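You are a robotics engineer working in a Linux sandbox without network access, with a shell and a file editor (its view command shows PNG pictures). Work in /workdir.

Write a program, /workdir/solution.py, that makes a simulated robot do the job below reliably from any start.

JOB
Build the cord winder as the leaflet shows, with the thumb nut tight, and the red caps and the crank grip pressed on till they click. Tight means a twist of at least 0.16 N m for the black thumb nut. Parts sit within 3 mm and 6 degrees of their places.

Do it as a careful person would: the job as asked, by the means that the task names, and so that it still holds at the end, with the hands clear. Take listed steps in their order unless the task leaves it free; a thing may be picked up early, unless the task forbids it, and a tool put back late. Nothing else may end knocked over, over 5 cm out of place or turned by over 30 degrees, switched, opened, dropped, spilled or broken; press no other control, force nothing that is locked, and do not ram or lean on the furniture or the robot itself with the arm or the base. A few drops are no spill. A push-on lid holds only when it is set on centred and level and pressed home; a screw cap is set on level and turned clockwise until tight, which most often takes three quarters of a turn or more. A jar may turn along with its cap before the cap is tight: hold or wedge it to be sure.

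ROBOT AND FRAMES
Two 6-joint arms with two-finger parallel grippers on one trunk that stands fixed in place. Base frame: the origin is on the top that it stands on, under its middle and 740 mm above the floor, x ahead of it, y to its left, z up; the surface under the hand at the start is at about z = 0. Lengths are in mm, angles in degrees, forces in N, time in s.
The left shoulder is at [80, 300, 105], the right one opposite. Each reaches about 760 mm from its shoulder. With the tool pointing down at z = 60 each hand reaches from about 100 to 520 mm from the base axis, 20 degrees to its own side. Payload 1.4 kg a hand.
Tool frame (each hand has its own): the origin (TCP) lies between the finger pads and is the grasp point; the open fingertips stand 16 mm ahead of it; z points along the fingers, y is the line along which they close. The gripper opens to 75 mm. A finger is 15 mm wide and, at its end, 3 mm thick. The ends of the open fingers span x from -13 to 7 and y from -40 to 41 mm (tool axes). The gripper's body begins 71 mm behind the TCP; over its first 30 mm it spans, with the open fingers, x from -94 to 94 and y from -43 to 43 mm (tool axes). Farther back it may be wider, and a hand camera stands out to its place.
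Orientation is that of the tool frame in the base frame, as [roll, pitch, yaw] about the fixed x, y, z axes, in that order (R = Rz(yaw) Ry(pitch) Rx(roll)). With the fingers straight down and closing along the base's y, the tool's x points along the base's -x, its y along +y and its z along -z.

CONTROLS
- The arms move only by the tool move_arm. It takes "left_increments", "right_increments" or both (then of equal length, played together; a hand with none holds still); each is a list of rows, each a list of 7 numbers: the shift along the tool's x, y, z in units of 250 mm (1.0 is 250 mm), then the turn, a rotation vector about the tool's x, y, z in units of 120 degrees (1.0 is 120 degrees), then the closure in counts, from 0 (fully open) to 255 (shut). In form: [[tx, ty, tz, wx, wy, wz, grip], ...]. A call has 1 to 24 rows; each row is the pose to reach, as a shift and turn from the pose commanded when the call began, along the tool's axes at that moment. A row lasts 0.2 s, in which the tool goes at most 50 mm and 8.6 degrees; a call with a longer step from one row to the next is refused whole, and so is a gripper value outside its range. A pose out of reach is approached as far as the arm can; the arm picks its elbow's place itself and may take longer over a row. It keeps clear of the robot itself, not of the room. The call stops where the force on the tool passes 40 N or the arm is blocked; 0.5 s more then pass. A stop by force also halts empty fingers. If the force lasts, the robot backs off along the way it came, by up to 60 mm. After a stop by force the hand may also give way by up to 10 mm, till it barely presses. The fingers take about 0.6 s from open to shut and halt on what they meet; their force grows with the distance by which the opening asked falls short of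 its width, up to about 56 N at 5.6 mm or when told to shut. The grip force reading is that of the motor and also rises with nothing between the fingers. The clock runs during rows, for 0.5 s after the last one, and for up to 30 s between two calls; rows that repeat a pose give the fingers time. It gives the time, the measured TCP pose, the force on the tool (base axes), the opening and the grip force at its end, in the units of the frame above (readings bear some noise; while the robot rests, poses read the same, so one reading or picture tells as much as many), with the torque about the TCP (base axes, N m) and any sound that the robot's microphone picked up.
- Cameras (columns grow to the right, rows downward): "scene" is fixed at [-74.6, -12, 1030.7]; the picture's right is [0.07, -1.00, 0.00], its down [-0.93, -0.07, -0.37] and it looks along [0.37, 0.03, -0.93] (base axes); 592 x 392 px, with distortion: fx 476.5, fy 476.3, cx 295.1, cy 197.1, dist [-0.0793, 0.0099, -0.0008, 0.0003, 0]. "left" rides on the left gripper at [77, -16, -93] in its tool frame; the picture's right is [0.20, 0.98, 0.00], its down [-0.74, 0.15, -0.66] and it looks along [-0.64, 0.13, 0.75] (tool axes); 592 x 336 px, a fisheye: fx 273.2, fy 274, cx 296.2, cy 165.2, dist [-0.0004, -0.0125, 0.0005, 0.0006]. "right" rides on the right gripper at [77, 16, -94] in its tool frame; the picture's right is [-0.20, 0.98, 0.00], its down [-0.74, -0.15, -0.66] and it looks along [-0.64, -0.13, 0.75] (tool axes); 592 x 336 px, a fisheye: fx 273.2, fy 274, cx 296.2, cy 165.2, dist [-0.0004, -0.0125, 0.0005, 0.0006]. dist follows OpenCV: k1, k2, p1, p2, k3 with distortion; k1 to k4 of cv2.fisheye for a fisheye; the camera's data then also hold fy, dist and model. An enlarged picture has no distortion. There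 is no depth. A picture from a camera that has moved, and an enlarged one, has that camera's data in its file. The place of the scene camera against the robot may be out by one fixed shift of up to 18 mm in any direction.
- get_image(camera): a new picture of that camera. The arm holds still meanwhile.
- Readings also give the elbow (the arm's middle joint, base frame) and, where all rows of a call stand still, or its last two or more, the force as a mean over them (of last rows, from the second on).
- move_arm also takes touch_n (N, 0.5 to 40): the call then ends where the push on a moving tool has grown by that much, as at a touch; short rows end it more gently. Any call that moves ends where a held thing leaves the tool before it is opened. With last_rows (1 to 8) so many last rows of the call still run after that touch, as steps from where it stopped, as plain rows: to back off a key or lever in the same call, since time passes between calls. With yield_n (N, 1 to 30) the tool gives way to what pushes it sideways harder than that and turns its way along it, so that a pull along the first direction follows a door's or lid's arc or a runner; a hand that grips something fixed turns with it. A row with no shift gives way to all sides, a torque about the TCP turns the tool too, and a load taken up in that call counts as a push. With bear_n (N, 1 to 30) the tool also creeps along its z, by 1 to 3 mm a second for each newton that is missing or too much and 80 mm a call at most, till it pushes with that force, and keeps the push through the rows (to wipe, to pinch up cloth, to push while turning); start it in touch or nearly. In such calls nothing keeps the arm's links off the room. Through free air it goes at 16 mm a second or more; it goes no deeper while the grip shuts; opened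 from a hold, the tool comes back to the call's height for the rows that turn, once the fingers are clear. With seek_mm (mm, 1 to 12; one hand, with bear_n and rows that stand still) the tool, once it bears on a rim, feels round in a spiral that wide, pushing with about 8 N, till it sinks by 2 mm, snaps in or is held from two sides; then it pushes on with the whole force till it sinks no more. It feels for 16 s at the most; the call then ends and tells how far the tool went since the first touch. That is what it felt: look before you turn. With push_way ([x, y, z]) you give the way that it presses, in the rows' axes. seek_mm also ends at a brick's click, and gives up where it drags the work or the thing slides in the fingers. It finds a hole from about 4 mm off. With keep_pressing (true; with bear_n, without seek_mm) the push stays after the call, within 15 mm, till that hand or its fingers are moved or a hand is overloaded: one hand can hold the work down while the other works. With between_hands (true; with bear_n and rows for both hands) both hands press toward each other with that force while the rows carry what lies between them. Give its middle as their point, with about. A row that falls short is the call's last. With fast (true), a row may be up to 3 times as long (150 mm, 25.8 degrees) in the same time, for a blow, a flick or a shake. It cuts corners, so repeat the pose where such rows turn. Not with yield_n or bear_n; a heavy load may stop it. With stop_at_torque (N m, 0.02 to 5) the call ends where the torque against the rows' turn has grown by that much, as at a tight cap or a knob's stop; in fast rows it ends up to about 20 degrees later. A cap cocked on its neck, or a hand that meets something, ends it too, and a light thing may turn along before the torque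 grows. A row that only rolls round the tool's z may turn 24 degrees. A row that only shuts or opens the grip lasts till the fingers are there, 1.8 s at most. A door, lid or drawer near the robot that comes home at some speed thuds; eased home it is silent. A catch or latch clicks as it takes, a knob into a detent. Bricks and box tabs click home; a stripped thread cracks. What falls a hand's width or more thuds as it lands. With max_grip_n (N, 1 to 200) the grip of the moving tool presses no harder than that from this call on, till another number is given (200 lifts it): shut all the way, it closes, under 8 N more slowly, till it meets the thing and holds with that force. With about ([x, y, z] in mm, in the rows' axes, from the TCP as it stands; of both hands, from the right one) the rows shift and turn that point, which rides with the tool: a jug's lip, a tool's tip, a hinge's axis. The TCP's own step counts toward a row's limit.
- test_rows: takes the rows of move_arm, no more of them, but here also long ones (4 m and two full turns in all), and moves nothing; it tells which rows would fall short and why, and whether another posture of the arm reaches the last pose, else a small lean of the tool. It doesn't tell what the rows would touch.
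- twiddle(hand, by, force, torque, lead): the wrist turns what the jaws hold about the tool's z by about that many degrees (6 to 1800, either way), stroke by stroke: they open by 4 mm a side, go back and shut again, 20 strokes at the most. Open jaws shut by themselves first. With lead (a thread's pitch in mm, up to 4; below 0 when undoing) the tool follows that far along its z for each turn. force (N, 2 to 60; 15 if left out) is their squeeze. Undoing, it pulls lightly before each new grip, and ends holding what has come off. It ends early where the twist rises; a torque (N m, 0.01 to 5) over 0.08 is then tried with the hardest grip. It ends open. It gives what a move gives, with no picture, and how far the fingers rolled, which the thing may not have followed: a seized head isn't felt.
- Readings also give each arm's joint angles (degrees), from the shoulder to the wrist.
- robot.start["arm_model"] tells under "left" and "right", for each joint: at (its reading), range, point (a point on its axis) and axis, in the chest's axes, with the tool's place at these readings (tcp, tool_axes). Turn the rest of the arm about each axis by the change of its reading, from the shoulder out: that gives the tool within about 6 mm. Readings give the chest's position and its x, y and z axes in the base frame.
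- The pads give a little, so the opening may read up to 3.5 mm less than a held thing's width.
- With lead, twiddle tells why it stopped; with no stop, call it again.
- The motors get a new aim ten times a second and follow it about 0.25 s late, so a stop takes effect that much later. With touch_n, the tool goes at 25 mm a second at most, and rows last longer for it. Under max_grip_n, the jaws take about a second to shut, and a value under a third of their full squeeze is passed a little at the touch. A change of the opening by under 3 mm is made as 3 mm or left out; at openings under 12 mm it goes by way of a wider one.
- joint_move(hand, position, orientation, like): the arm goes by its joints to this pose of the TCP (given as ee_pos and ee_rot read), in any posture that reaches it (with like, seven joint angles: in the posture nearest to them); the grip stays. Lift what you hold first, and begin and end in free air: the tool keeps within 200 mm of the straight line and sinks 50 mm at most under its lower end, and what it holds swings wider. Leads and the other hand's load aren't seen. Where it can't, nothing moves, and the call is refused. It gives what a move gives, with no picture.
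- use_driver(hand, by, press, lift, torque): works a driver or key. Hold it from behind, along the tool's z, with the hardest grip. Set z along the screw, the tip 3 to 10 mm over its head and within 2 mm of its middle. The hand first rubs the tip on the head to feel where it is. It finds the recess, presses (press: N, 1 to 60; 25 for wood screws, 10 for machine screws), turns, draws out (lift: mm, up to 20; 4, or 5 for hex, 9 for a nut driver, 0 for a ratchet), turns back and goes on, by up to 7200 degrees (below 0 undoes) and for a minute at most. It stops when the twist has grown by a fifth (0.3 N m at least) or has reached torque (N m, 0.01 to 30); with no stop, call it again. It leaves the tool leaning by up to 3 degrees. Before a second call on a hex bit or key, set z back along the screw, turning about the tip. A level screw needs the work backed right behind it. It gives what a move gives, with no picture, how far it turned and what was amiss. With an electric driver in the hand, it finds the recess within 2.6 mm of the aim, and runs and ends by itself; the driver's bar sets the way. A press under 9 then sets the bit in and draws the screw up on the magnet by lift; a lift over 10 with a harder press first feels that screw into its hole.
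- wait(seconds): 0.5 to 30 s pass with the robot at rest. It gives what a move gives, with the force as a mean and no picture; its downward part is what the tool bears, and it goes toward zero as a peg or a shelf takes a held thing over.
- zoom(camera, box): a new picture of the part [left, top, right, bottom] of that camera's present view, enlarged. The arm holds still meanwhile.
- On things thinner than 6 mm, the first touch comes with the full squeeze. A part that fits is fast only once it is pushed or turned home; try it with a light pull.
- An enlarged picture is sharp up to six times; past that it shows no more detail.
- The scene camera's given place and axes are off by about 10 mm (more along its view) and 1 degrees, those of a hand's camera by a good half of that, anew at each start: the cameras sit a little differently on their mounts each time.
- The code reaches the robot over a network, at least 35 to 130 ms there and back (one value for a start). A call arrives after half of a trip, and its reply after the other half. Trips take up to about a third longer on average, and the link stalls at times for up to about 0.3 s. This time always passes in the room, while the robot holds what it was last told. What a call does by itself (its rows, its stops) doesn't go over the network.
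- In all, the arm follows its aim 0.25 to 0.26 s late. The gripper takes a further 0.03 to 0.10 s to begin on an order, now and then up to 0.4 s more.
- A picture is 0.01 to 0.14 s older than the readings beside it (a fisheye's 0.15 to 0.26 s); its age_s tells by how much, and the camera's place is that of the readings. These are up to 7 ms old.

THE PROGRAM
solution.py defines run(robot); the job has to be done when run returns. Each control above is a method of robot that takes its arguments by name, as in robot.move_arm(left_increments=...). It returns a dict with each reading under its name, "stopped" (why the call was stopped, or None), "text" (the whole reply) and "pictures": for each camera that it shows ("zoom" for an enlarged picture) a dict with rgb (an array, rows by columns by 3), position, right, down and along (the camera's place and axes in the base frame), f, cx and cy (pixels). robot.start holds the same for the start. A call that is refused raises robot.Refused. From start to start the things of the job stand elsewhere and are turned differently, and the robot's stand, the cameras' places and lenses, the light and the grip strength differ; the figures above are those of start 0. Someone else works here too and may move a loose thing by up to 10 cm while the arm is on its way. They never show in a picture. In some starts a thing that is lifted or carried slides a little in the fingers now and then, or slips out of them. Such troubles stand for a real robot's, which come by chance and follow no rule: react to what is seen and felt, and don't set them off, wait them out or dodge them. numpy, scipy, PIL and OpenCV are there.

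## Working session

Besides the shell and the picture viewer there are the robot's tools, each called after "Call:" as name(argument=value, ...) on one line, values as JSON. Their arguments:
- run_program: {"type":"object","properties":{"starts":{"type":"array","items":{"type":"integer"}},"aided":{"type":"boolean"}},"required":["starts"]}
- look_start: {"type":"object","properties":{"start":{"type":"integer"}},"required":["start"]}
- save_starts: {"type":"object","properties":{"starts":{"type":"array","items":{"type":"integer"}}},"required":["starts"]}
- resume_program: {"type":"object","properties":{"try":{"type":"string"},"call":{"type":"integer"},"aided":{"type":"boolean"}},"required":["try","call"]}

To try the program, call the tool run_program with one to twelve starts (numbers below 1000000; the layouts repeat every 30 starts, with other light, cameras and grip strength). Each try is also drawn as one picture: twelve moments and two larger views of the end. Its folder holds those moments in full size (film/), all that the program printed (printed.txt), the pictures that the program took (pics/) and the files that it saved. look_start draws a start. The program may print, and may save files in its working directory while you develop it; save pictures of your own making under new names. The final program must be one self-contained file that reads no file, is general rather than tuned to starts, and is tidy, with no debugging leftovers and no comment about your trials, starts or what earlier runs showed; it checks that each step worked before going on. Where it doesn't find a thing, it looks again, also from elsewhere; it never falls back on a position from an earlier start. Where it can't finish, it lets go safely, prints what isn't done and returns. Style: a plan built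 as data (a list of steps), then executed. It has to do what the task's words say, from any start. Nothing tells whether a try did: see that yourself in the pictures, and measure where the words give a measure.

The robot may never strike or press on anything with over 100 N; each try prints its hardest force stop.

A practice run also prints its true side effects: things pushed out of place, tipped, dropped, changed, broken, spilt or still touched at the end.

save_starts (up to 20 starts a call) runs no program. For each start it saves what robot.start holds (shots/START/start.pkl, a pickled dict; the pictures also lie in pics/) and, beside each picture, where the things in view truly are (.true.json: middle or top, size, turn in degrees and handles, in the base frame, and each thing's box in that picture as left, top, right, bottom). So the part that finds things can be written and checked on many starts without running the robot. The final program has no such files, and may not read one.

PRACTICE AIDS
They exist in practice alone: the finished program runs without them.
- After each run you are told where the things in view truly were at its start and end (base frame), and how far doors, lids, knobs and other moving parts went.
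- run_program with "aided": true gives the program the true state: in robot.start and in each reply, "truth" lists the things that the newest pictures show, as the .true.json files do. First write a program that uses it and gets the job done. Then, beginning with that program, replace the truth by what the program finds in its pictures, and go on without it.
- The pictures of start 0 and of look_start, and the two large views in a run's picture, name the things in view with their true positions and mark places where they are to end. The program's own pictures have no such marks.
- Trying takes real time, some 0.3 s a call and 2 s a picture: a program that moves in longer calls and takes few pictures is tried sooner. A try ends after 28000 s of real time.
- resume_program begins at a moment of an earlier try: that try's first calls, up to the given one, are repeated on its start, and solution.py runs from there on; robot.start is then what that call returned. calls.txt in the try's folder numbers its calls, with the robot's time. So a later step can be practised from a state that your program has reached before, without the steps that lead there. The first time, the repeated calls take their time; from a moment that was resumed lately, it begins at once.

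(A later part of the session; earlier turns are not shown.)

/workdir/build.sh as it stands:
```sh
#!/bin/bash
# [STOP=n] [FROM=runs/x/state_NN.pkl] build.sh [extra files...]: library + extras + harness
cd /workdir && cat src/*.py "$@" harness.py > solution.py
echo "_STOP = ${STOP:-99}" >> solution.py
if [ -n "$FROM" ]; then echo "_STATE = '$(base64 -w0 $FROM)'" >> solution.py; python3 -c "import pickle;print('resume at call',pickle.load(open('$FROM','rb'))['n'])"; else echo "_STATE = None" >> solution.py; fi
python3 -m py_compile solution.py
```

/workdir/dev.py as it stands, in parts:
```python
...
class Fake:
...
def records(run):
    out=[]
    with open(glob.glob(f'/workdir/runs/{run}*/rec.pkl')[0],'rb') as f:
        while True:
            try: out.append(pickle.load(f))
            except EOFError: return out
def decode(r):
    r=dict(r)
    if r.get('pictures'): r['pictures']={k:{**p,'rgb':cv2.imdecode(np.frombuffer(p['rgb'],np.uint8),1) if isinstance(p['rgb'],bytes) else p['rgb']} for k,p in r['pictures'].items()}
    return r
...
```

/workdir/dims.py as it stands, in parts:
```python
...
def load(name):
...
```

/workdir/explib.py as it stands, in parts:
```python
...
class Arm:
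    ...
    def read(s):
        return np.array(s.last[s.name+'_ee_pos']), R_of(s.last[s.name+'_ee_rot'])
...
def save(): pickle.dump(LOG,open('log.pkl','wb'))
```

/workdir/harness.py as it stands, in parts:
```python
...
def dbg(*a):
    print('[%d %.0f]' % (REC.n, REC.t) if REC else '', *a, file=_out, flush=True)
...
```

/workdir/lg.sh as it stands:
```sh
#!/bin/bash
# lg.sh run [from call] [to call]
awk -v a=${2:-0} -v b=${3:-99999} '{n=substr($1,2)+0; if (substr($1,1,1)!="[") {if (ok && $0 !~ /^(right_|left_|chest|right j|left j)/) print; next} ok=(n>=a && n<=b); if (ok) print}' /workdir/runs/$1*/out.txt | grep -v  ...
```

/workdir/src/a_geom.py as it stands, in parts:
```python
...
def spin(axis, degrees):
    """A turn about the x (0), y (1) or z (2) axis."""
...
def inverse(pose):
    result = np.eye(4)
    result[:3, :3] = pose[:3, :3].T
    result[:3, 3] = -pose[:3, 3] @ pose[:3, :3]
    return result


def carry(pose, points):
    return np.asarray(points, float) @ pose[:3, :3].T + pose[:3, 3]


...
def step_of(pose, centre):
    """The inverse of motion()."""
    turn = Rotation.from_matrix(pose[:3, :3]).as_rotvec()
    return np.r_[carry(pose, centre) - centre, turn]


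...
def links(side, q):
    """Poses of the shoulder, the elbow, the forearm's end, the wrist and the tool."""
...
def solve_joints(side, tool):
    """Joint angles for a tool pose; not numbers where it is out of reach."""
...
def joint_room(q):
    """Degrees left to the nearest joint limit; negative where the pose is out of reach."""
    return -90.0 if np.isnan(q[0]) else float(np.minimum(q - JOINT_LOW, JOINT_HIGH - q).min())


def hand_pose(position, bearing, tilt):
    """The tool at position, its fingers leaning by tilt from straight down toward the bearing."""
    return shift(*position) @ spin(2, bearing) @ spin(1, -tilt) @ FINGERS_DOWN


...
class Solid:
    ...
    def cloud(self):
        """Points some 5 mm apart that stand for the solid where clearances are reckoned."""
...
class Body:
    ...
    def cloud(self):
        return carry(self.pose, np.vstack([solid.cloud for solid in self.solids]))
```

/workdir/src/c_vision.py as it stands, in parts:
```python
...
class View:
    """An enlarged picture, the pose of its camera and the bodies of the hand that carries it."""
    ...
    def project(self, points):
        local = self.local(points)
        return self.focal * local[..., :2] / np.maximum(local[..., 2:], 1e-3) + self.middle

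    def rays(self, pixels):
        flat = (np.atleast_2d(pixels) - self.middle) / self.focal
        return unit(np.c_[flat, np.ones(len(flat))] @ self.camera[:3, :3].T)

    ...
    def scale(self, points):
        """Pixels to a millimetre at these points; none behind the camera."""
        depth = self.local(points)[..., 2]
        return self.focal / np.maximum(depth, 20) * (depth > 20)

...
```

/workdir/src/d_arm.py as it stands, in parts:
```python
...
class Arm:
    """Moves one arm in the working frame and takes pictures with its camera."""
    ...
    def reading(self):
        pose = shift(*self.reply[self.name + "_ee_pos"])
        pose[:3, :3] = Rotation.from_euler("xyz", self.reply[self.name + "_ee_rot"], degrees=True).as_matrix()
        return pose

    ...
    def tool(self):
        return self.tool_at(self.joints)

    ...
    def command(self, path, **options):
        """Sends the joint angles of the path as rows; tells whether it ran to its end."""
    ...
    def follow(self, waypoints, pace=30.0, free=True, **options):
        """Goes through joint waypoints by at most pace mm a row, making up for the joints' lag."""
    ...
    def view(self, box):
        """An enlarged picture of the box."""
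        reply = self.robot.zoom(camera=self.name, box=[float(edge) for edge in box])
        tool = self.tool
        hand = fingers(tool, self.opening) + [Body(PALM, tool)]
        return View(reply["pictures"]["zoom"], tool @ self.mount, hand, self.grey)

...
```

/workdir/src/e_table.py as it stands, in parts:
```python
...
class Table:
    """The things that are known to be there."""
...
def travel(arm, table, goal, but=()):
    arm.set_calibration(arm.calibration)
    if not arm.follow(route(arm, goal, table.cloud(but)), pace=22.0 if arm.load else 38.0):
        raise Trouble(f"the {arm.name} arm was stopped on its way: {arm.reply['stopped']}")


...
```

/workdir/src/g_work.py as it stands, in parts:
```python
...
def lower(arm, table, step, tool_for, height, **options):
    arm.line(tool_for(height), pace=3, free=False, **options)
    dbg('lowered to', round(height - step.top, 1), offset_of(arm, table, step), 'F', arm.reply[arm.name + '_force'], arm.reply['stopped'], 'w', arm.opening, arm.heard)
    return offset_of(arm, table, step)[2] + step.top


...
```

```bash
cd /workdir && W=330 ./lg.sh 018 | grep -E 'TRIAL|Trace|Error|Trouble'
```

```text
[251 272] TRIAL blue peg 1 before [ 2.33 -0.37  5.82] after [  0.48   0.02 -14.76] F [-1.06 -0.35  2.  ] IN
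[258 280] TRIAL blue peg 1 before [-0.87  1.15  2.92] after [  0.57   0.68 -11.13] F [-0.21  0.5   0.8 ] IN
[265 289] TRIAL blue peg 1 before [-1.23  0.39  5.61] after [ -0.39  -0.35 -12.92] F [-3.04  0.08 -1.4 ] IN
[272 297] TRIAL blue peg 1 before [ 0.86 -1.12  2.91] after [  0.39  -0.98 -12.14] F [ 0.07 -0.78  1.8 ] IN
[279 305] TRIAL blue peg 1 before [2.43 0.39 3.95] after [  1.61  -0.01 -12.44] F [ 0.14 -0.    1.5 ] IN
[286 313] TRIAL blue peg 1 before [0.05 3.78 5.08] after [ 2.37  2.99 -2.24] F [-0.77  2.19  7.9 ] BLOCKED
[289 332] TRIAL seek [ 9.16  3.11 -1.53] 18.80000000000001 None ['the left tool went since the first touch: [0.2, -0.4, 0.3]']
[296 340] TRIAL blue peg 1 before [-8.31 -6.7  -1.92] after [ -5.46  -3.23 -15.43] F [ 0.35 -1.63  2.7 ] IN
[303 348] TRIAL blue peg 1 before [-1.76 -0.45  0.44] after [-1.23 -1.65 -1.79] F [2.2  1.34 7.4 ] BLOCKED
[306 367] TRIAL seek [ 1.49 -1.51 -1.85] 18.5 None ['the left tool went since the first touch: [0.5, -0.3, 0.1]']
[313 375] TRIAL blue peg 1 before [ 3.54 -0.08  4.19] after [ 4.22  0.07 -1.63] F [ 0.57 -0.14  7.8 ] BLOCKED
[316 394] TRIAL seek [ 8.16 -1.72 -1.1 ] 18.5 None ['the left tool went since the first touch: [0.2, -0.3, 0.3]']
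[323 402] TRIAL blue peg 1 before [-1.34  4.97  0.54] after [-0.17  4.47 -2.1 ] F [2.19 0.63 6.  ] BLOCKED
[326 420] TRIAL seek [ 3.72  3.71 -2.04] 18.599999999999966 None ['the left tool went since the first touch: [0.4, -0.5, 0.1]']
[333 429] TRIAL blue peg 1 before [-2.99  0.92  4.57] after [ -0.67   0.02 -10.97] F [ 0.14 -0.28  1.6 ] IN
[340 437] TRIAL blue peg 1 before [-0.32 -2.95  3.81] after [ 1.97 -3.18 -2.5 ] F [-0.49  0.36  7.5 ] BLOCKED
[343 456] TRIAL seek [ 7.13 -4.19 -2.02] 18.600000000000023 None ['the left tool went since the first touch: [0.2, -0.4, 0.1]']
```

```bash
cd /workdir && cat > x5.py <<'E'

def run(robot):
    arm = Arm(robot, 'left'); table = Table()
    travel(arm, table, hand_pose((360, 100, 150), -35, 20))
    q0 = solve_joints(1, arm.aim)
    def say(tag, c): dbg(tag, 'c', c - q0, 'q', arm.joints - q0, 'p', arm.reading()[:3, 3], 'F', np.array(arm.reply.get('left_mean force') or arm.reply['left_force']))
    for k in range(8): arm.command([q0] * 2); say('still', q0)
    for k in range(4): arm.reply = robot.wait(seconds=0.5); say('wait', q0)
    for k in range(3): arm.command([q0] * 12); say('long', q0)
    for j in range(5):
        s = (0.1, .15, .15, .15, .1)[j]
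        for k in [*range(1, 10), *range(8, -10, -1), *range(-8, 1)]:
            c = q0 + np.eye(6)[j] * k * s; arm.command([c] * 2); say('ramp%d' % j, c)
    rng = np.random.default_rng(0)
    for kind in (1, 2, 0):
      for k in range(10):
        arm.command([q0 + rng.normal(size=6) * 1.0 + [0, 0, -1, 1, 0, 0]] * 2)
        if kind: rows = [q0 + np.array([.25, .8, .8, -.8, .35, .35]) * a for a in (1.3, -1.1, .9, -.7, .5, -.35, .2) for _ in range(kind)]
        else: rows = [q0]
        arm.command(rows + [q0]); say('dither%d' % kind, q0)
E
./build.sh x5.py
```

```text
(no output)
```

Call:
run_program(starts=[0])

```text
start 0: the program ran to its end; ended at 289 s after 256 calls; force stops 0; side effects: none; picture: runs/019_start0/film.png
truly, at the start (base frame, mm): orange disc middle [220.0, 218.0, 16.0], turned -95.0 degrees; yellow disc middle [274.0, -310.0, 14.0], turned -92.0 degrees; white ring middle [504.0, 40.0, 5.0], turned -77.0 degrees; white ring middle [461.0, -28.0, 5.0], turned -55.0 degrees; blue peg middle [336.0, 276.0, 31.0], turned -78.0 degrees; blue peg middle [398.0, 213.0, 31.0], turned -121.0 degrees; blue peg middle [463.0, 133.0, 31.0], turned -80.0 degrees; blue peg middle [529.0, 298.0, 31.0], turned -121.0 degrees; blue peg middle [468.0, 241.0, 31.0], turned -53.0 degrees; blue peg middle [410.0, 148.0, 31.0], turned -58.0 degrees; grey roller middle [446.0, -265.0, 15.0], turned -83.0 degrees; grey roller middle [469.0, -324.0, 15.0], turned -93.0 degrees; black thumb nut middle [450.0, -116.0, 9.0], turned -111.0 degrees; green crank grip middle [506.0, -93.0, 20.0], turned -108.0 degrees; red cap middle [415.0, -338.0, 8.0], turned -60.0 degrees; red cap middle [530.0, -189.0, 8.0], turned -108.0 degrees
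truly, at the end (base frame, mm): orange disc middle [220.0, 218.0, 16.0], turned -95.0 degrees; yellow disc middle [274.0, -310.0, 14.0], turned -92.0 degrees; white ring middle [504.0, 40.0, 5.0], turned -77.0 degrees; white ring middle [461.0, -28.0, 5.0], turned -55.0 degrees; blue peg middle [336.0, 276.0, 31.0], turned -78.0 degrees; blue peg middle [398.0, 213.0, 31.0], turned -121.0 degrees; blue peg middle [463.0, 133.0, 31.0], turned -80.0 degrees; blue peg middle [529.0, 298.0, 31.0], turned -121.0 degrees; blue peg middle [468.0, 241.0, 31.0], turned -53.0 degrees; blue peg middle [410.0, 148.0, 31.0], turned -58.0 degrees; grey roller middle [446.0, -265.0, 15.0], turned -83.0 degrees; grey roller middle [469.0, -324.0, 15.0], turned -93.0 degrees; black thumb nut middle [450.0, -116.0, 9.0], turned -111.0 degrees; green crank grip middle [506.0, -93.0, 20.0], turned -108.0 degrees; red cap middle [415.0, -338.0, 8.0], turned -60.0 degrees; red cap middle [530.0, -189.0, 8.0], turned -108.0 degrees
```

```bash
cd /workdir && ./lg.sh 019 | grep -E 'still|wait|long' | cut -d' ' -f3- | sed 's/c \[[^]]*\]//' ; python3 - <<'E'
import re,numpy as np
np.set_printoptions(precision=2,suppress=True,linewidth=250)
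L=[(l.split()[2],[np.array(x.split(),float) for x in re.findall(r'\[([^\]]*)\]',l)[1:]]) for l in open('/workdir/runs/019_start0/out.txt') if ' c [' in l]
for j in range(5):
    d=[v for t,v in L if t=='ramp%d'%j]
    print('J',j+1,'c',' '.join('%5.2f'%v[0][j] for v in d)); print('    q',' '.join('%5.2f'%v[1][j] for v in d)); print('  others sd',np.std([v[1] for v in d],0))
for k in (1,2,0):
    d=[v for t,v in L if t=='dither%d'%k]
    print('dither',k,np.mean([v[1] for v in d],0),np.std([v[1] for v in d],0),np.std([v[2] for v in d],0))
E
```

```text
still  q [-0.17  0.33 -0.41  0.78 -0.06  0.42] p [358.1 100.8 150.1] F [ 2.55 -1.08  1.17]
still  q [-0.17  0.33 -0.41  0.78 -0.06  0.42] p [358.1 100.8 150.1] F [ 2.15 -1.18  1.12]
still  q [-0.17  0.33 -0.41  0.78 -0.06  0.42] p [358.1 100.8 150.1] F [ 2.01 -1.13  0.94]
still  q [-0.17  0.33 -0.41  0.78 -0.06  0.42] p [358.1 100.8 150.1] F [ 2.41 -1.41  1.21]
still  q [-0.17  0.33 -0.41  0.78 -0.06  0.42] p [358.1 100.8 150.1] F [ 2.08 -1.39  1.39]
still  q [-0.17  0.33 -0.41  0.78 -0.06  0.42] p [358.1 100.8 150.1] F [ 2.12 -1.37  0.98]
still  q [-0.17  0.33 -0.41  0.78 -0.06  0.42] p [358.1 100.8 150.1] F [ 2.05 -1.2   1.1 ]
still  q [-0.17  0.33 -0.41  0.78 -0.06  0.42] p [358.1 100.8 150.1] F [ 1.98 -1.34  1.3 ]
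wait  q [-0.17  0.33 -0.41  0.78 -0.06  0.42] p [358.1 100.8 150.1] F [ 2.31 -0.95  0.73]
wait  q [-0.17  0.33 -0.41  0.78 -0.06  0.42] p [358.1 100.8 150.1] F [ 2.51 -1.42  1.08]
wait  q [-0.17  0.33 -0.41  0.78 -0.06  0.42] p [358.1 100.8 150.1] F [ 2.32 -1.23  1.02]
wait  q [-0.17  0.33 -0.41  0.78 -0.06  0.42] p [358.1 100.8 150.1] F [ 2.35 -1.01  1.3 ]
long  q [-0.17  0.33 -0.41  0.78 -0.06  0.42] p [358.1 100.8 150.1] F [ 2.33 -1.3   1.24]
long  q [-0.17  0.33 -0.41  0.78 -0.06  0.42] p [358.1 100.8 150.1] F [ 2.21 -1.23  0.97]
long  q [-0.17  0.33 -0.41  0.78 -0.06  0.42] p [358.1 100.8 150.1] F [ 2.19 -1.26  1.2 ]
J 1 c  0.10  0.20  0.30  0.40  0.50  0.60  0.70  0.80  0.90  0.80  0.70  0.60  0.50  0.40  0.30  0.20  0.10  0.00 -0.10 -0.20 -0.30 -0.40 -0.50 -0.60 -0.70 -0.80 -0.90 -0.80 -0.70 -0.60 -0.50 -0.40 -0.30 -0.20 -0.10  0.00
    q -0.07  0.05  0.22  0.26  0.28  0.42  0.58  0.71  0.72  0.72  0.66  0.66  0.57  0.49  0.42  0.41  0.27  0.26 -0.02 -0.05 -0.05 -0.04 -0.13 -0.18 -0.22 -0.67 -0.74 -0.74 -0.68 -0.64 -0.55 -0.35 -0.30 -0.29 -0.21  0.04
  others sd [0.45 0.04 0.16 0.19 0.08 0.13]
J 2 c  0.15  0.30  0.45  0.60  0.75  0.90  1.05  1.20  1.35  1.20  1.05  0.90  0.75  0.60  0.45  0.30  0.15  0.00 -0.15 -0.30 -0.45 -0.60 -0.75 -0.90 -1.05 -1.20 -1.35 -1.20 -1.05 -0.90 -0.75 -0.60 -0.45 -0.30 -0.15  0.00
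    q  0.26  0.26  0.26  0.30  0.43  0.91  0.91  0.90  1.09  1.06  1.06  1.05  1.03  1.05  1.05  0.79  0.79  0.84  0.58  0.59  0.59  0.54  0.54 -0.48 -0.47 -0.70 -0.54 -0.55 -0.56 -0.58 -0.49 -0.49 -0.49 -0.56 -0.49 -0.50
  others sd [0.06 0.65 0.23 0.17 0.08 0.04]
J 3 c  0.15  0.30  0.45  0.60  0.75  0.90  1.05  1.20  1.35  1.20  1.05  0.90  0.75  0.60  0.45  0.30  0.15  0.00 -0.15 -0.30 -0.45 -0.60 -0.75 -0.90 -1.05 -1.20 -1.35 -1.20 -1.05 -0.90 -0.75 -0.60 -0.45 -0.30 -0.15  0.00
    q  0.14  0.10  0.11  0.52  0.42  0.66  0.65  0.86  1.05  1.06  0.96  1.05  1.03  0.91  0.84  0.35  0.25  0.03 -0.22 -0.47 -0.46 -0.41 -0.38 -0.48 -1.04 -1.06 -1.47 -1.47 -1.47 -1.33 -1.29 -1.00 -0.56 -0.61 -0.51 -0.22
  others sd [0.06 0.09 0.82 0.16 0.08 0.04]
J 4 c  0.15  0.30  0.45  0.60  0.75  0.90  1.05  1.20  1.35  1.20  1.05  0.90  0.75  0.60  0.45  0.30  0.15  0.00 -0.15 -0.30 -0.45 -0.60 -0.75 -0.90 -1.05 -1.20 -1.35 -1.20 -1.05 -0.90 -0.75 -0.60 -0.45 -0.30 -0.15  0.00
    q -0.16  0.35  0.35  0.32  0.98  1.00  1.00  1.00  1.02  1.02  1.00  1.00  1.11  0.42  0.51  0.51  0.48  0.02  0.02 -0.00 -0.43 -0.46 -0.48 -0.89 -0.89 -0.78 -1.19 -1.21 -1.19 -1.19 -1.09 -1.09 -1.09 -0.48 -0.45 -0.45
  others sd [0.06 0.04 0.1  0.8  0.04 0.03]
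J 5 c  0.10  0.20  0.30  0.40  0.50  0.60  0.70  0.80  0.90  0.80  0.70  0.60  0.50  0.40  0.30  0.20  0.10  0.00 -0.10 -0.20 -0.30 -0.40 -0.50 -0.60 -0.70 -0.80 -0.90 -0.80 -0.70 -0.60 -0.50 -0.40 -0.30 -0.20 -0.10  0.00
    q  0.02 -0.01  0.19  0.19  0.19  0.19  0.70  0.70  0.70  0.70  0.69  0.69  0.69  0.71  0.71  0.37  0.41  0.41 -0.01 -0.01  0.05  0.01  0.04  0.07 -0.44 -0.55 -0.55 -0.55 -0.56 -0.56 -0.55 -0.55 -0.57 -0.57 -0.23 -0.25
  others sd [0.08 0.02 0.07 0.13 0.47 0.09]
dither 1 [-0.01  0.17  0.17  0.01  0.02 -0.03] [0.1  0.13 0.32 0.25 0.11 0.15] [0.87 0.37 1.23]
dither 2 [ 0.11  0.22 -0.07  0.07  0.12  0.12] [0.06 0.27 0.25 0.17 0.1  0.07] [0.63 0.53 1.42]
dither 0 [ 0.11  0.26 -0.18  0.23  0.12  0.09] [0.22 0.17 0.36 0.32 0.2  0.3 ] [1.51 1.37 2.  ]
```

```bash
cd /workdir && cat > x5.py <<'E'

def run(robot):
    arm = Arm(robot, 'left'); table = Table()
    travel(arm, table, hand_pose((360, 100, 150), -35, 20))
    rng = np.random.default_rng(0)
    q0 = arm.joints
    def say(tag, c): dbg(tag, 'c', c - q0, 'q', arm.joints - c)
    for size in (0.9, 1.4, 2.2):
        for s in (1, -1):
            for k in range(8):
                c = arm.joints; c[3:5] = q0[3:5] + rng.normal(size=2) * .3
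                away = c + s * size * np.array([0, 0, 0, 1, 1, 0])
                arm.command([away] * 3 + [c] * 2); say('kick%.1f%+d' % (size, s), c)
    for k in range(14):
        c = arm.joints; arm.command([c] * 2); say('freeze', c)
        c = arm.joints
        arm.command([c + [0, d, 0, 0, 0, 0] for d in (.5, 1, 1.5, 2, 2)]); say('plunge', c + [0, 2, 0, 0, 0, 0])
        arm.follow([q0 + [0, 0, -4, 4, 0, 0], q0 + rng.normal(size=6) * .5], 10)
    for k in range(14):
        c = arm.joints
        arm.command([c + [0, d, 0, 0, 0, 0] for d in (0, 1, 2, 2)]); say('fastplunge', c + [0, 2, 0, 0, 0, 0])
        arm.follow([q0 + [0, 0, -4, 4, 0, 0], q0 + rng.normal(size=6) * .5], 10)
E
./build.sh x5.py
```

```text
(no output)
```

Call:
run_program(starts=[0,3])

```text
start 0: the program ran to its end; ended at 191 s after 119 calls; force stops 0; side effects: none; picture: runs/020_start0/film.png
truly, at the start (base frame, mm): orange disc middle [220.0, 218.0, 16.0], turned -95.0 degrees; yellow disc middle [274.0, -310.0, 14.0], turned -92.0 degrees; white ring middle [504.0, 40.0, 5.0], turned -77.0 degrees; white ring middle [461.0, -28.0, 5.0], turned -55.0 degrees; blue peg middle [336.0, 276.0, 31.0], turned -78.0 degrees; blue peg middle [398.0, 213.0, 31.0], turned -121.0 degrees; blue peg middle [463.0, 133.0, 31.0], turned -80.0 degrees; blue peg middle [529.0, 298.0, 31.0], turned -121.0 degrees; blue peg middle [468.0, 241.0, 31.0], turned -53.0 degrees; blue peg middle [410.0, 148.0, 31.0], turned -58.0 degrees; grey roller middle [446.0, -265.0, 15.0], turned -83.0 degrees; grey roller middle [469.0, -324.0, 15.0], turned -93.0 degrees; black thumb nut middle [450.0, -116.0, 9.0], turned -111.0 degrees; green crank grip middle [506.0, -93.0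, 20.0], turned -108.0 degrees; red cap middle [415.0, -338.0, 8.0], turned -60.0 degrees; red cap middle [530.0, -189.0, 8.0], turned -108.0 degrees
truly, at the end (base frame, mm): orange disc middle [220.0, 218.0, 16.0], turned -95.0 degrees; yellow disc middle [274.0, -310.0, 14.0], turned -92.0 degrees; white ring middle [504.0, 40.0, 5.0], turned -77.0 degrees; white ring middle [461.0, -28.0, 5.0], turned -55.0 degrees; blue peg middle [336.0, 276.0, 31.0], turned -78.0 degrees; blue peg middle [398.0, 213.0, 31.0], turned -121.0 degrees; blue peg middle [463.0, 133.0, 31.0], turned -80.0 degrees; blue peg middle [529.0, 298.0, 31.0], turned -121.0 degrees; blue peg middle [468.0, 241.0, 31.0], turned -53.0 degrees; blue peg middle [410.0, 148.0, 31.0], turned -58.0 degrees; grey roller middle [446.0, -265.0, 15.0], turned -83.0 degrees; grey roller middle [469.0, -324.0, 15.0], turned -93.0 degrees; black thumb nut middle [450.0, -116.0, 9.0], turned -111.0 degrees; green crank grip middle [506.0, -93.0, 20.0], turned -108.0 degrees; red cap middle [415.0, -338.0, 8.0], turned -60.0 degrees; red cap middle [530.0, -189.0, 8.0], turned -108.0 degrees

start 3: the program ran to its end; ended at 199 s after 119 calls; force stops 0; side effects: none; picture: runs/020_start3/film.png
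truly, at the start (base frame, mm): orange disc middle [305.0, 232.0, 16.0], turned -71.0 degrees; yellow disc middle [264.0, -313.0, 14.0], turned -104.0 degrees; white ring middle [505.0, 41.0, 5.0], turned -77.0 degrees; white ring middle [459.0, -36.0, 5.0], turned -69.0 degrees; blue peg middle [445.0, 257.0, 31.0], turned -69.0 degrees; blue peg middle [464.0, 182.0, 31.0], turned -79.0 degrees; blue peg middle [353.0, 108.0, 31.0], turned -89.0 degrees; blue peg middle [435.0, 315.0, 31.0], turned -118.0 degrees; blue peg middle [449.0, 140.0, 31.0], turned -120.0 degrees; blue peg middle [490.0, 143.0, 31.0], turned -79.0 degrees; grey roller middle [404.0, -234.0, 15.0], turned -107.0 degrees; grey roller middle [574.0, -259.0, 15.0], turned -58.0 degrees; black thumb nut middle [489.0, -100.0, 9.0], turned -56.0 degrees; green crank grip middle [506.0, -31.0, 20.0], turned -94.0 degrees; red cap middle [451.0, -171.0, 8.0], turned -114.0 degrees; red cap middle [519.0, -336.0, 8.0], turned -86.0 degrees
truly, at the end (base frame, mm): orange disc middle [305.0, 232.0, 16.0], turned -71.0 degrees; yellow disc middle [264.0, -313.0, 14.0], turned -104.0 degrees; white ring middle [505.0, 41.0, 5.0], turned -77.0 degrees; white ring middle [459.0, -36.0, 5.0], turned -69.0 degrees; blue peg middle [445.0, 257.0, 31.0], turned -69.0 degrees; blue peg middle [464.0, 182.0, 31.0], turned -79.0 degrees; blue peg middle [353.0, 108.0, 31.0], turned -89.0 degrees; blue peg middle [435.0, 315.0, 31.0], turned -118.0 degrees; blue peg middle [449.0, 140.0, 31.0], turned -120.0 degrees; blue peg middle [490.0, 143.0, 31.0], turned -79.0 degrees; grey roller middle [404.0, -234.0, 15.0], turned -107.0 degrees; grey roller middle [574.0, -259.0, 15.0], turned -58.0 degrees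; black thumb nut middle [489.0, -100.0, 9.0], turned -56.0 degrees; green crank grip middle [506.0, -31.0, 20.0], turned -94.0 degrees; red cap middle [451.0, -171.0, 8.0], turned -114.0 degrees; red cap middle [519.0, -336.0, 8.0], turned -86.0 degrees
```

```bash
cd /workdir && python3 - <<'E'
import re,numpy as np,glob
np.set_printoptions(precision=2,suppress=True,linewidth=250)
for f in sorted(glob.glob('/workdir/runs/020_*/out.txt')):
  L=[(l.split()[2],[np.array(x.split(),float) for x in re.findall(r'\[([^\]]*)\]',l)[1:]]) for l in open(f) if ' c [' in l]
  for t in dict.fromkeys(t for t,_ in L):
    d=np.array([v[1] for u,v in L if u==t]); print('%-12s'%t,d.mean(0),d.std(0))
E
```

```text
kick0.9+1    [-0.03 -0.01  0.11  0.14  0.31 -0.05] [0.06 0.07 0.11 0.16 0.06 0.04]
kick0.9-1    [ 0.01  0.    0.04 -0.38 -0.17 -0.03] [0.07 0.07 0.06 0.22 0.11 0.07]
kick1.4+1    [ 0.02 -0.01  0.01  0.19  0.2  -0.01] [0.07 0.04 0.1  0.14 0.09 0.04]
kick1.4-1    [-0.    0.01 -0.05 -0.18 -0.19  0.01] [0.07 0.05 0.09 0.13 0.13 0.03]
kick2.2+1    [ 0.05 -0.    0.12  0.15  0.44  0.04] [0.07 0.04 0.11 0.16 0.11 0.06]
kick2.2-1    [ 0.03 -0.    0.15 -0.29 -0.2  -0.  ] [0.07 0.06 0.19 0.19 0.17 0.04]
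freeze       [ 0.03  0.01  0.03 -0.01 -0.01 -0.01] [0.07 0.03 0.06 0.1  0.06 0.05]
plunge       [ 0.06 -0.47  0.09 -0.04  0.01 -0.  ] [0.09 0.17 0.17 0.17 0.06 0.05]
fastplunge   [ 0.05 -0.53  0.23 -0.13 -0.01 -0.  ] [0.1  0.13 0.18 0.17 0.07 0.05]
kick0.9+1    [-0.01 -0.    0.02  0.23  0.2  -0.05] [0.07 0.05 0.13 0.19 0.08 0.12]
kick0.9-1    [ 0.01  0.01  0.14 -0.34 -0.31 -0.06] [0.08 0.09 0.17 0.22 0.12 0.07]
kick1.4+1    [-0.02 -0.   -0.02  0.38  0.15 -0.02] [0.09 0.05 0.1  0.23 0.07 0.09]
kick1.4-1    [ 0.01  0.01  0.03 -0.27 -0.28 -0.  ] [0.08 0.05 0.1  0.1  0.14 0.11]
kick2.2+1    [ 0.04  0.04 -0.31  0.67  0.41  0.01] [0.06 0.07 0.3  0.35 0.13 0.12]
kick2.2-1    [ 0.02  0.06 -0.15 -0.22 -0.33 -0.02] [0.07 0.06 0.15 0.27 0.08 0.09]
freeze       [-0.    0.02  0.    0.03  0.   -0.01] [0.08 0.05 0.09 0.11 0.07 0.06]
plunge       [-0.02 -0.54  0.1  -0.08 -0.02 -0.04] [0.07 0.16 0.18 0.19 0.04 0.08]
fastplunge   [-0.01 -0.45 -0.01  0.02 -0.02 -0.07] [0.07 0.22 0.18 0.16 0.07 0.08]
```

```bash
cd /workdir && cat > x5.py <<'E'

def run(robot):
    arm = Arm(robot, 'left'); table = Table()
    travel(arm, table, hand_pose((300, 40, 170), -45, 20))
    rng = np.random.default_rng(0)
    q0 = arm.joints
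    for k in range(36):
        c = arm.joints
        if k < 12: arm.command([c] * 2)
        elif k < 24: arm.command([c + [0, 0, 0, 1.4 * (-1) ** k, 1.4 * (-1) ** (k // 2), 0]] * 3 + [np.r_[c[:3], q0[3:]]] * 2)
        else: arm.command([c + [0, (-1) ** k * d, 0, 0, 0, 0] for d in (.5, 1, 1.5, 1.5)])
        arm.view((216, 40, 376, 200))
E
./build.sh x5.py
```

```text
(no output)
```

Call:
run_program(starts=[0])

```text
start 0: the program ran to its end; ended at 51 s after 73 calls; force stops 0; side effects: none; picture: runs/021_start0/film.png
truly, at the start (base frame, mm): orange disc middle [220.0, 218.0, 16.0], turned -95.0 degrees; yellow disc middle [274.0, -310.0, 14.0], turned -92.0 degrees; white ring middle [504.0, 40.0, 5.0], turned -77.0 degrees; white ring middle [461.0, -28.0, 5.0], turned -55.0 degrees; blue peg middle [336.0, 276.0, 31.0], turned -78.0 degrees; blue peg middle [398.0, 213.0, 31.0], turned -121.0 degrees; blue peg middle [463.0, 133.0, 31.0], turned -80.0 degrees; blue peg middle [529.0, 298.0, 31.0], turned -121.0 degrees; blue peg middle [468.0, 241.0, 31.0], turned -53.0 degrees; blue peg middle [410.0, 148.0, 31.0], turned -58.0 degrees; grey roller middle [446.0, -265.0, 15.0], turned -83.0 degrees; grey roller middle [469.0, -324.0, 15.0], turned -93.0 degrees; black thumb nut middle [450.0, -116.0, 9.0], turned -111.0 degrees; green crank grip middle [506.0, -93.0, 20.0], turned -108.0 degrees; red cap middle [415.0, -338.0, 8.0], turned -60.0 degrees; red cap middle [530.0, -189.0, 8.0], turned -108.0 degrees
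truly, at the end (base frame, mm): orange disc middle [220.0, 218.0, 16.0], turned -95.0 degrees; yellow disc middle [274.0, -310.0, 14.0], turned -92.0 degrees; white ring middle [504.0, 40.0, 5.0], turned -77.0 degrees; white ring middle [461.0, -28.0, 5.0], turned -55.0 degrees; blue peg middle [336.0, 276.0, 31.0], turned -78.0 degrees; blue peg middle [398.0, 213.0, 31.0], turned -121.0 degrees; blue peg middle [463.0, 133.0, 31.0], turned -80.0 degrees; blue peg middle [529.0, 298.0, 31.0], turned -121.0 degrees; blue peg middle [468.0, 241.0, 31.0], turned -53.0 degrees; blue peg middle [410.0, 148.0, 31.0], turned -58.0 degrees; grey roller middle [446.0, -265.0, 15.0], turned -83.0 degrees; grey roller middle [469.0, -324.0, 15.0], turned -93.0 degrees; black thumb nut middle [450.0, -116.0, 9.0], turned -111.0 degrees; green crank grip middle [506.0, -93.0, 20.0], turned -108.0 degrees; red cap middle [415.0, -338.0, 8.0], turned -60.0 degrees; red cap middle [530.0, -189.0, 8.0], turned -108.0 degrees
```

```bash
cd /workdir && cat > t8.py <<'E'
exec(open('dev.py').read())
R=records('021'); f=Fake(0); f.start=R[0][2]; a=Arm(f,'left'); last=None
for n,(name,kw,r) in enumerate(R):
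    if name=='move_arm': a.reply=r
    if name=='zoom':
        v=View(decode(r)['pictures']['zoom'],a.tool@a.mount,[],a.grey); g=v.image.mean(2).astype(np.uint8)
        if last is None:
            Image.fromarray(v.image.astype(np.uint8)).save('tmp/a.png')
            p0=cv2.goodFeaturesToTrack(g,40,0.03,12); ray=v.rays(p0[:,0]); P=v.camera[:3,3]+ray*((15-v.camera[2,3])/ray[:,2:]); last=g; q0=a.joints
        p1,st,_=cv2.calcOpticalFlowPyrLK(last,g,p0,v.project(P).astype(np.float32)[:,None].copy(),flags=cv2.OPTFLOW_USE_INITIAL_FLOW)
        s=v.scale(P).mean()
        print(n,'seen',np.median(p1[:,0]-p0[:,0],0)/s,'read',np.median(v.project(P)-p0[:,0],0)/s,'diff',np.median(p1[:,0]-v.project(P),0)/s,a.joints-q0,np.array(a.reply['left_joint angles'])[[0,1,3,4,5,6]]-a.joints)
E
python3 t8.py
```

```text
3 seen [0. 0.] read [ 0. -0.] diff [0. 0.] [0. 0. 0. 0. 0. 0.] [-0.01 -0.   -0.05  0.05 -0.04 -0.07]
5 seen [-0.03  0.3 ] read [-0.38  0.22] diff [0.38 0.1 ] [-0.07  0.01  0.08 -0.09 -0.02 -0.07] [-0.04 -0.02 -0.03  0.04 -0.01 -0.  ]
7 seen [0.02 0.25] read [-0.38  0.22] diff [0.38 0.06] [-0.07  0.01  0.08 -0.09 -0.02 -0.07] [-0.04 -0.02 -0.03  0.04 -0.01 -0.  ]
9 seen [0.03 0.26] read [-0.38  0.22] diff [0.37 0.06] [-0.07  0.01  0.08 -0.09 -0.02 -0.07] [-0.04 -0.02 -0.03  0.04 -0.01 -0.  ]
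11 seen [0.05 0.27] read [-0.38  0.22] diff [0.41 0.06] [-0.07  0.01  0.08 -0.09 -0.02 -0.07] [-0.04 -0.02 -0.03  0.04 -0.01 -0.  ]
13 seen [0.03 0.27] read [-0.38  0.22] diff [0.38 0.07] [-0.07  0.01  0.08 -0.09 -0.02 -0.07] [-0.04 -0.02 -0.03  0.04 -0.01 -0.  ]
15 seen [-0.01  0.27] read [-0.38  0.22] diff [0.38 0.07] [-0.07  0.01  0.08 -0.09 -0.02 -0.07] [-0.04 -0.02 -0.03  0.04 -0.01 -0.  ]
17 seen [-0.03  0.28] read [-0.38  0.22] diff [0.39 0.07] [-0.07  0.01  0.08 -0.09 -0.02 -0.07] [-0.04 -0.02 -0.03  0.04 -0.01 -0.  ]
19 seen [-0.04  0.29] read [-0.38  0.22] diff [0.38 0.08] [-0.07  0.01  0.08 -0.09 -0.02 -0.07] [-0.04 -0.02 -0.03  0.04 -0.01 -0.  ]
21 seen [-0.04  0.29] read [-0.38  0.22] diff [0.38 0.08] [-0.07  0.01  0.08 -0.09 -0.02 -0.07] [-0.04 -0.02 -0.03  0.04 -0.01 -0.  ]
23 seen [-0.04  0.3 ] read [-0.38  0.22] diff [0.39 0.09] [-0.07  0.01  0.08 -0.09 -0.02 -0.07] [-0.04 -0.02 -0.03  0.04 -0.01 -0.  ]
25 seen [-0.04  0.32] read [-0.38  0.22] diff [0.34 0.12] [-0.07  0.01  0.08 -0.09 -0.02 -0.07] [-0.04 -0.02 -0.03  0.04 -0.01 -0.  ]
27 seen [-3.88  2.1 ] read [-3.54  2.25] diff [-0.17 -0.15] [-0.04 -0.01  0.11  0.22  0.37 -0.03] [ 0.03  0.01 -0.06  0.02 -0.01 -0.04]
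29 seen [-3.2  -4.91] read [-2.73 -4.5 ] diff [-0.64 -0.52] [-0.03 -0.05  0.14 -0.57  0.51 -0.04] [ 0.02  0.05 -0.09  0.01  0.05  0.07]
31 seen [0.28 3.92] read [-0.33  3.5 ] diff [0.57 0.35] [-0.1   0.13 -0.06  0.31 -0.22  0.01] [-0.02 -0.04  0.1  -0.07 -0.02 -0.08]
33 seen [1.09 1.16] read [0.86 1.23] diff [ 0.25 -0.17] [-0.08  0.13 -0.03 -0.01 -0.23 -0.07] [ 0.06 -0.04  0.08 -0.05  0.09  0.1 ]
35 seen [-4.13  3.38] read [-3.89  3.  ] diff [-0.04  0.09] [-0.11  0.07  0.04  0.3   0.28 -0.01] [-0.    0.02  0.01 -0.06 -0.02 -0.06]
37 seen [-2.67 -0.81] read [-1.63 -0.84] diff [-0.99 -0.03] [-0.1   0.07  0.07 -0.23  0.17 -0.09] [ 0.08  0.03 -0.03  0.08  0.09  0.12]
39 seen [-1.9   5.66] read [-1.    4.94] diff [-1.03  0.41] [ 0.09  0.16 -0.07  0.51  0.04  0.18] [ 0.   -0.06  0.12 -0.07 -0.07 -0.05]
41 seen [-0.23  2.77] read [1.08 2.86] diff [-1.41 -0.08] [ 0.15  0.13 -0.04  0.21 -0.06  0.15] [-0.07 -0.03 -0.02  0.04 -0.08 -0.02]
43 seen [-3.69 -0.37] read [-2.3   0.53] diff [-1.32 -0.86] [ 0.21  0.21 -0.33  0.34  0.49  0.29] [-0.02 -0.11  0.07 -0.09 -0.03 -0.06]
45 seen [-2.3 -4.1] read [-0.91 -2.81] diff [-1.5  -0.95] [ 0.22  0.22 -0.39 -0.01  0.48  0.21] [ 0.06 -0.03  0.04 -0.05  0.08  0.02]
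47 seen [4.54 0.73] read [4.71 0.94] diff [-0.36 -0.3 ] [ 0.15  0.15 -0.31  0.24 -0.42 -0.05] [-0.06  0.04 -0.04  0.01 -0.02 -0.02]
49 seen [ 3.68 -2.05] read [ 3.9  -1.76] diff [-0.49 -0.21] [ 0.2   0.16 -0.29 -0.07 -0.13 -0.1 ] [-0.01  0.04 -0.06  0.01 -0.01  0.03]
51 seen [2.24 8.34] read [3.9  8.62] diff [-1.68 -0.2 ] [ 0.27  1.16 -0.26 -0.1  -0.18 -0.11] [ 0.02  0.03  0.01 -0.05  0.04  0.04]
53 seen [2.38 3.31] read [2.44 0.38] diff [-0.37  3.03] [ 0.08  0.46 -0.52  0.15 -0.14 -0.11] [ 0.   -0.07  0.07 -0.11  0.   -0.06]
55 seen [ 0.65 12.58] read [ 1.51 13.05] diff [-0.13 -0.18] [ 0.1   1.62 -0.31 -0.01 -0.12 -0.17] [-0.01  0.07 -0.04  0.06  0.08  0.  ]
57 seen [1.86 5.54] read [1.06 5.26] diff [0.64 0.27] [ 0.14  1.07 -0.83  0.46  0.05 -0.04] [-0.06 -0.08  0.08 -0.02 -0.09 -0.03]
59 seen [-0.81 15.57] read [ 1.11 15.69] diff [-1.08 -0.46] [ 0.21  1.94 -0.64  0.4   0.07 -0.16] [ 0.08 -0.05 -0.01  0.04 -0.01  0.09]
61 seen [0.24 5.39] read [0.48 5.42] diff [-0.25 -0.22] [ 0.1   0.97 -0.66  0.4   0.11 -0.18] [-0.01  0.03 -0.09  0.05  0.06  0.01]
63 seen [-1.29 16.21] read [-0.42 18.15] diff [-0.03 -2.42] [ 0.08  1.97 -0.33  0.27  0.05 -0.18] [ 0.01  0.03 -0.13  0.08  0.01  0.01]
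65 seen [-0.75 10.59] read [0.5  9.98] diff [-0.78  0.49] [ 0.17  1.19 -0.41  0.33  0.11 -0.11] [ 0.01  0.   -0.04  0.02  0.05  0.04]
67 seen [-1.07 16.57] read [-0.4  19.06] diff [-0.21 -2.56] [ 0.08  1.96 -0.02 -0.03  0.05 -0.18] [ 0.01 -0.06  0.06 -0.02 -0.09  0.01]
69 seen [-1.2  12.39] read [-0.28 11.79] diff [-0.34  0.27] [ 0.17  1.26 -0.06  0.02  0.21 -0.11] [-0.08 -0.06  0.01  0.03 -0.05 -0.06]
71 seen [-2.95 29.82] read [-1.29 26.99] diff [-1.36  4.04] [ 0.15  2.43  0.14  0.14  0.12 -0.2 ] [ 0.03  0.07 -0.09  0.1   0.05  0.03]
73 seen [-2.63 19.94] read [-1.12 19.14] diff [-1.74  0.02] [ 0.25  1.75 -0.08  0.34  0.27 -0.11] [-0.07 -0.06  0.03 -0.1  -0.01 -0.06]
```

```bash
cd /workdir && cat > x5.py <<'E'

def run(robot):
    arm = Arm(robot, 'left'); table = Table()
    travel(arm, table, hand_pose((300, 300, 150), 0, 20))
    rng = np.random.default_rng(0); out = []
    while len(out) < 420:
        b, r = rng.uniform(-70, 40), rng.uniform(110, 250)
        T = hand_pose((60 + r * math.cos(math.radians(b)), 300 + r * math.sin(math.radians(b)), rng.uniform(20, 200)), b + rng.uniform(-80, 80), rng.uniform(-35, 50))
        q = solve_joints(1, T)
        if joint_room(q) < 0: continue
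        s = step_of(inverse(arm.aim) @ T, np.zeros(3))
        r = robot.test_rows(left_increments=[[*(s[:3] / 250).tolist(), *(np.degrees(s[3:]) / 120).tolist(), 100]])
        out.append((T, q, r['text']))
    _pk.dump(out, open('probe.pkl', 'wb'))
E
./build.sh x5.py
```

```text
(no output)
```

Call:
run_program(starts=[0])

```text
start 0: the program ran to its end; ended at 18 s after 421 calls; force stops 0; side effects: none; picture: runs/022_start0/film.png
truly, at the start (base frame, mm): orange disc middle [220.0, 218.0, 16.0], turned -95.0 degrees; yellow disc middle [274.0, -310.0, 14.0], turned -92.0 degrees; white ring middle [504.0, 40.0, 5.0], turned -77.0 degrees; white ring middle [461.0, -28.0, 5.0], turned -55.0 degrees; blue peg middle [336.0, 276.0, 31.0], turned -78.0 degrees; blue peg middle [398.0, 213.0, 31.0], turned -121.0 degrees; blue peg middle [463.0, 133.0, 31.0], turned -80.0 degrees; blue peg middle [529.0, 298.0, 31.0], turned -121.0 degrees; blue peg middle [468.0, 241.0, 31.0], turned -53.0 degrees; blue peg middle [410.0, 148.0, 31.0], turned -58.0 degrees; grey roller middle [446.0, -265.0, 15.0], turned -83.0 degrees; grey roller middle [469.0, -324.0, 15.0], turned -93.0 degrees; black thumb nut middle [450.0, -116.0, 9.0], turned -111.0 degrees; green crank grip middle [506.0, -93.0, 20.0], turned -108.0 degrees; red cap middle [415.0, -338.0, 8.0], turned -60.0 degrees; red cap middle [530.0, -189.0, 8.0], turned -108.0 degrees
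truly, at the end (base frame, mm): orange disc middle [220.0, 218.0, 16.0], turned -95.0 degrees; yellow disc middle [274.0, -310.0, 14.0], turned -92.0 degrees; white ring middle [504.0, 40.0, 5.0], turned -77.0 degrees; white ring middle [461.0, -28.0, 5.0], turned -55.0 degrees; blue peg middle [336.0, 276.0, 31.0], turned -78.0 degrees; blue peg middle [398.0, 213.0, 31.0], turned -121.0 degrees; blue peg middle [463.0, 133.0, 31.0], turned -80.0 degrees; blue peg middle [529.0, 298.0, 31.0], turned -121.0 degrees; blue peg middle [468.0, 241.0, 31.0], turned -53.0 degrees; blue peg middle [410.0, 148.0, 31.0], turned -58.0 degrees; grey roller middle [446.0, -265.0, 15.0], turned -83.0 degrees; grey roller middle [469.0, -324.0, 15.0], turned -93.0 degrees; black thumb nut middle [450.0, -116.0, 9.0], turned -111.0 degrees; green crank grip middle [506.0, -93.0, 20.0], turned -108.0 degrees; red cap middle [415.0, -338.0, 8.0], turned -60.0 degrees; red cap middle [530.0, -189.0, 8.0], turned -108.0 degrees
```

```bash
cd /workdir && cat > t9.py <<'E'
exec(open('dev.py').read())
D=pickle.load(open('runs/022_start0/probe.pkl','rb')); a=Arm(Fake(0),'left')
import collections,re
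print(collections.Counter(re.sub(r'[-0-9.]+','#',t)[:150] for _,_,t in D))
rows=[]
for T,q,t in D:
    bad='body' in t or 'short' in t and 'no row' not in t.lower()
    cam=carry(T,a.mount[:3,3]); b=math.radians(-q[0])
    sh=links(1,q)[0][:3,3]; el=links(1,q)[1][:3,3]
    pts=Body(a.solids,T).cloud()
    def seg(p,A,B):
        u=np.clip((p-A)@(B-A)/((B-A)@(B-A)),0,1); return np.linalg.norm(p-A-u[:,None]*(B-A),axis=1).min()
    rows.append((bad,min(seg(pts,np.array([60,300,0.]),np.array([60,300,105.])),seg(pts,sh,el)),seg(pts,np.array([60,300,0.]),np.array([60,300,105.])),seg(pts,sh,el),*q[1:]))
rows=np.array(rows); print(rows[:,0].mean())
bad=rows[rows[:,0]>0]; print(bad[np.argsort(-bad[:,1])][:12].round(0)); ok=rows[rows[:,0]==0]; print(np.sort(ok[:,1])[:30].round())
E
python3 t9.py
```

```text
Counter({'every row is in reach': 377, "left hand would fall short: row # (row #: the arm would meet the robot's body; short by # mm and # degrees; no clear posture reaches the last pose fro": 39, "left hand would fall short: row # (row #: the arm would meet the robot's body; short by # mm and # degrees; another posture of the arm reaches the las": 4})
0.10238095238095238
[[   1.   65.   97.   65.    3.  132.   66.  103.  -30.]
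 [   1.   61.   81.   61.  -33.  147.   64.  112.   84.]
 [   1.   60.   76.   60.  -36.  138.   75.   83.  -66.]
 [   1.   57.   74.   57.  -36.  138.   82.  125.   97.]
 [   1.   56.   67.   56.  -46.  145.   61.  105.   34.]
 [   1.   54.   73.   54.  -29.  150.   69.   52. -104.]
 [   1.   53.   71.   53.  -36.  142.   69.   99.   63.]
 [   1.   52.   52.   56.  -41.  161.   20.   80.  -12.]
 [   1.   51.   67.   51.  -36.  147.   38.   99.   14.]
 [   1.   49.   65.   49.  -33.  155.   62.  138.   95.]
 [   1.   44.   63.   44.  -39.  145.   70.  103.   74.]
 [   1.   41.   56.   41.  -24.  146.   36.   84.  -14.]]
[26. 29. 31. 33. 34. 35. 36. 37. 38. 38. 39. 40. 41. 41. 41. 42. 42. 43. 44. 44. 45. 45. 45. 46. 46. 46. 46. 46. 47. 48.]
```

```bash
cd /workdir && cat >> t9.py <<'E'
rows=[]
for T,q,t in D:
    bad='body' in t
    cam=carry(T,a.mount[:3,3]); L=links(1,q); sh=L[0][:3,3]; el=L[1][:3,3]
    back=carry(T@a.mount,(0,0,-16))
    loc=carry(inverse(L[0]@spin(1,q[1])),back)
    rows.append((bad,seg(back[None],sh,el),np.hypot(*(back[:2]-(60,300))),*loc,back[2],*q[1:]))
rows=np.array(rows)
bad=rows[rows[:,0]>0]; print(bad[np.argsort(-bad[:,1])][:14].round(0)); ok=rows[rows[:,0]==0]; print(ok[np.argsort(ok[:,1])][:12].round())
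print(np.mean(ok[:,1]<90))
for s in range(10):
    T=json.load(open(f'shots/{s}/pics/000_scene.true.json'))
    print(s,[(t['name'][:6],round(min(np.hypot(t['centre'][0]-60,abs(t['centre'][1])-300) for _ in [0]))) for t in T['things'] if np.hypot(t['centre'][0]-60,abs(t['centre'][1])-300)<260])
E
python3 t9.py | tail -38
```

```text
[26. 29. 31. 33. 34. 35. 36. 37. 38. 38. 39. 40. 41. 41. 41. 42. 42. 43. 44. 44. 45. 45. 45. 46. 46. 46. 46. 46. 47. 48.]
[[   1.  154.  170.   96. -102.  -66.  102.  -33.  147.   64.  112.   84.]
 [   1.  144.  153.   82. -115.  -26.  136.  -39.  145.   70.  103.   74.]
 [   1.  141.  144.   82. -115.   -1.  152.  -36.  142.   69.   99.   63.]
 [   1.  139.  139.   55.  -43. -120.   34.  -33.  155.   62.  138.   95.]
 [   1.  139.  155.  109.  -70.  -51.  127.  -36.  138.   82.  125.   97.]
 [   1.  126.  119.   69.  106.   35.  174.  -36.  138.   75.   83.  -66.]
 [   1.  126.  134.   61.   67.  -86.   60.  -29.  150.   69.   52. -104.]
 [   1.   89.  107.   64.   61.   66.  167.    3.  132.   66.  103.  -30.]
 [   1.   81.   73.   -0.   -1.  -81.   44.  -41.  161.   20.   80.  -12.]
 [   1.   79.   83.   34.  -72.    1.  131.  -46.  145.   61.  105.   34.]
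 [   1.   74.   91.   47.  -40.  -40.  101.  -36.  147.   38.   99.   14.]
 [   1.   67.   62.  -26.   55.  -27.   68.  -56.  156.   63.   57.  -61.]
 [   1.   65.   71.   -3.   58.  -28.   85.  -52.  152.   64.   57.  -63.]
 [   1.   64.   66.   -6.  -63.   -3.   98.  -60.  153.   61.  109.   33.]]
[[  0.  51.  40.  45. -24.  69. 187. -25. 133.  70.  90.   2.]
 [  0.  52.  28.  52.   1.  91. 209. -25. 128.  76.  90.  -9.]
 [  0.  54.  26.  49.  23.  75. 194. -39. 131.  73.  84. -21.]
 [  0.  58.  38.  46.  35.  48. 171. -48. 134.  69.  73. -32.]
 [  0.  58.  50.  36. -46.  30. 151. -52. 140.  63. 100.  17.]
 [  0.  61.  87.  60. -12.  68. 166.   6. 129.  69.  91.  -2.]
 [  0.  61.  62.  30. -53.  20. 139. -38. 143.  59.  95.  18.]
 [  0.  61.  67.  53.  32.  21. 147. -25. 137.  57.  85. -24.]
 [  0.  61.  19.  61.  -4.  41. 179. -57. 132.  60.  78. -12.]
 [  0.  62.  22.  59.  17.  84. 202. -55. 126.  76.  74. -23.]
 [  0.  62.   8.  62.  -1.  59. 190. -54. 130.  66.  80. -12.]
 [  0.  62.  21.  62.   3.  98. 221. -32. 124.  77.  88. -10.]]
0.20689655172413793
0 [('orange', 180), ('yellow', 214)]
1 [('orange', 231), ('yellow', 242)]
2 [('orange', 205), ('yellow', 170)]
3 [('orange', 254), ('yellow', 204)]
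4 [('orange', 185), ('yellow', 234)]
5 [('orange', 204), ('yellow', 169)]
6 [('orange', 225), ('yellow', 258)]
7 [('orange', 189), ('yellow', 195)]
8 [('orange', 187), ('yellow', 183)]
9 [('orange', 243), ('yellow', 178)]
```

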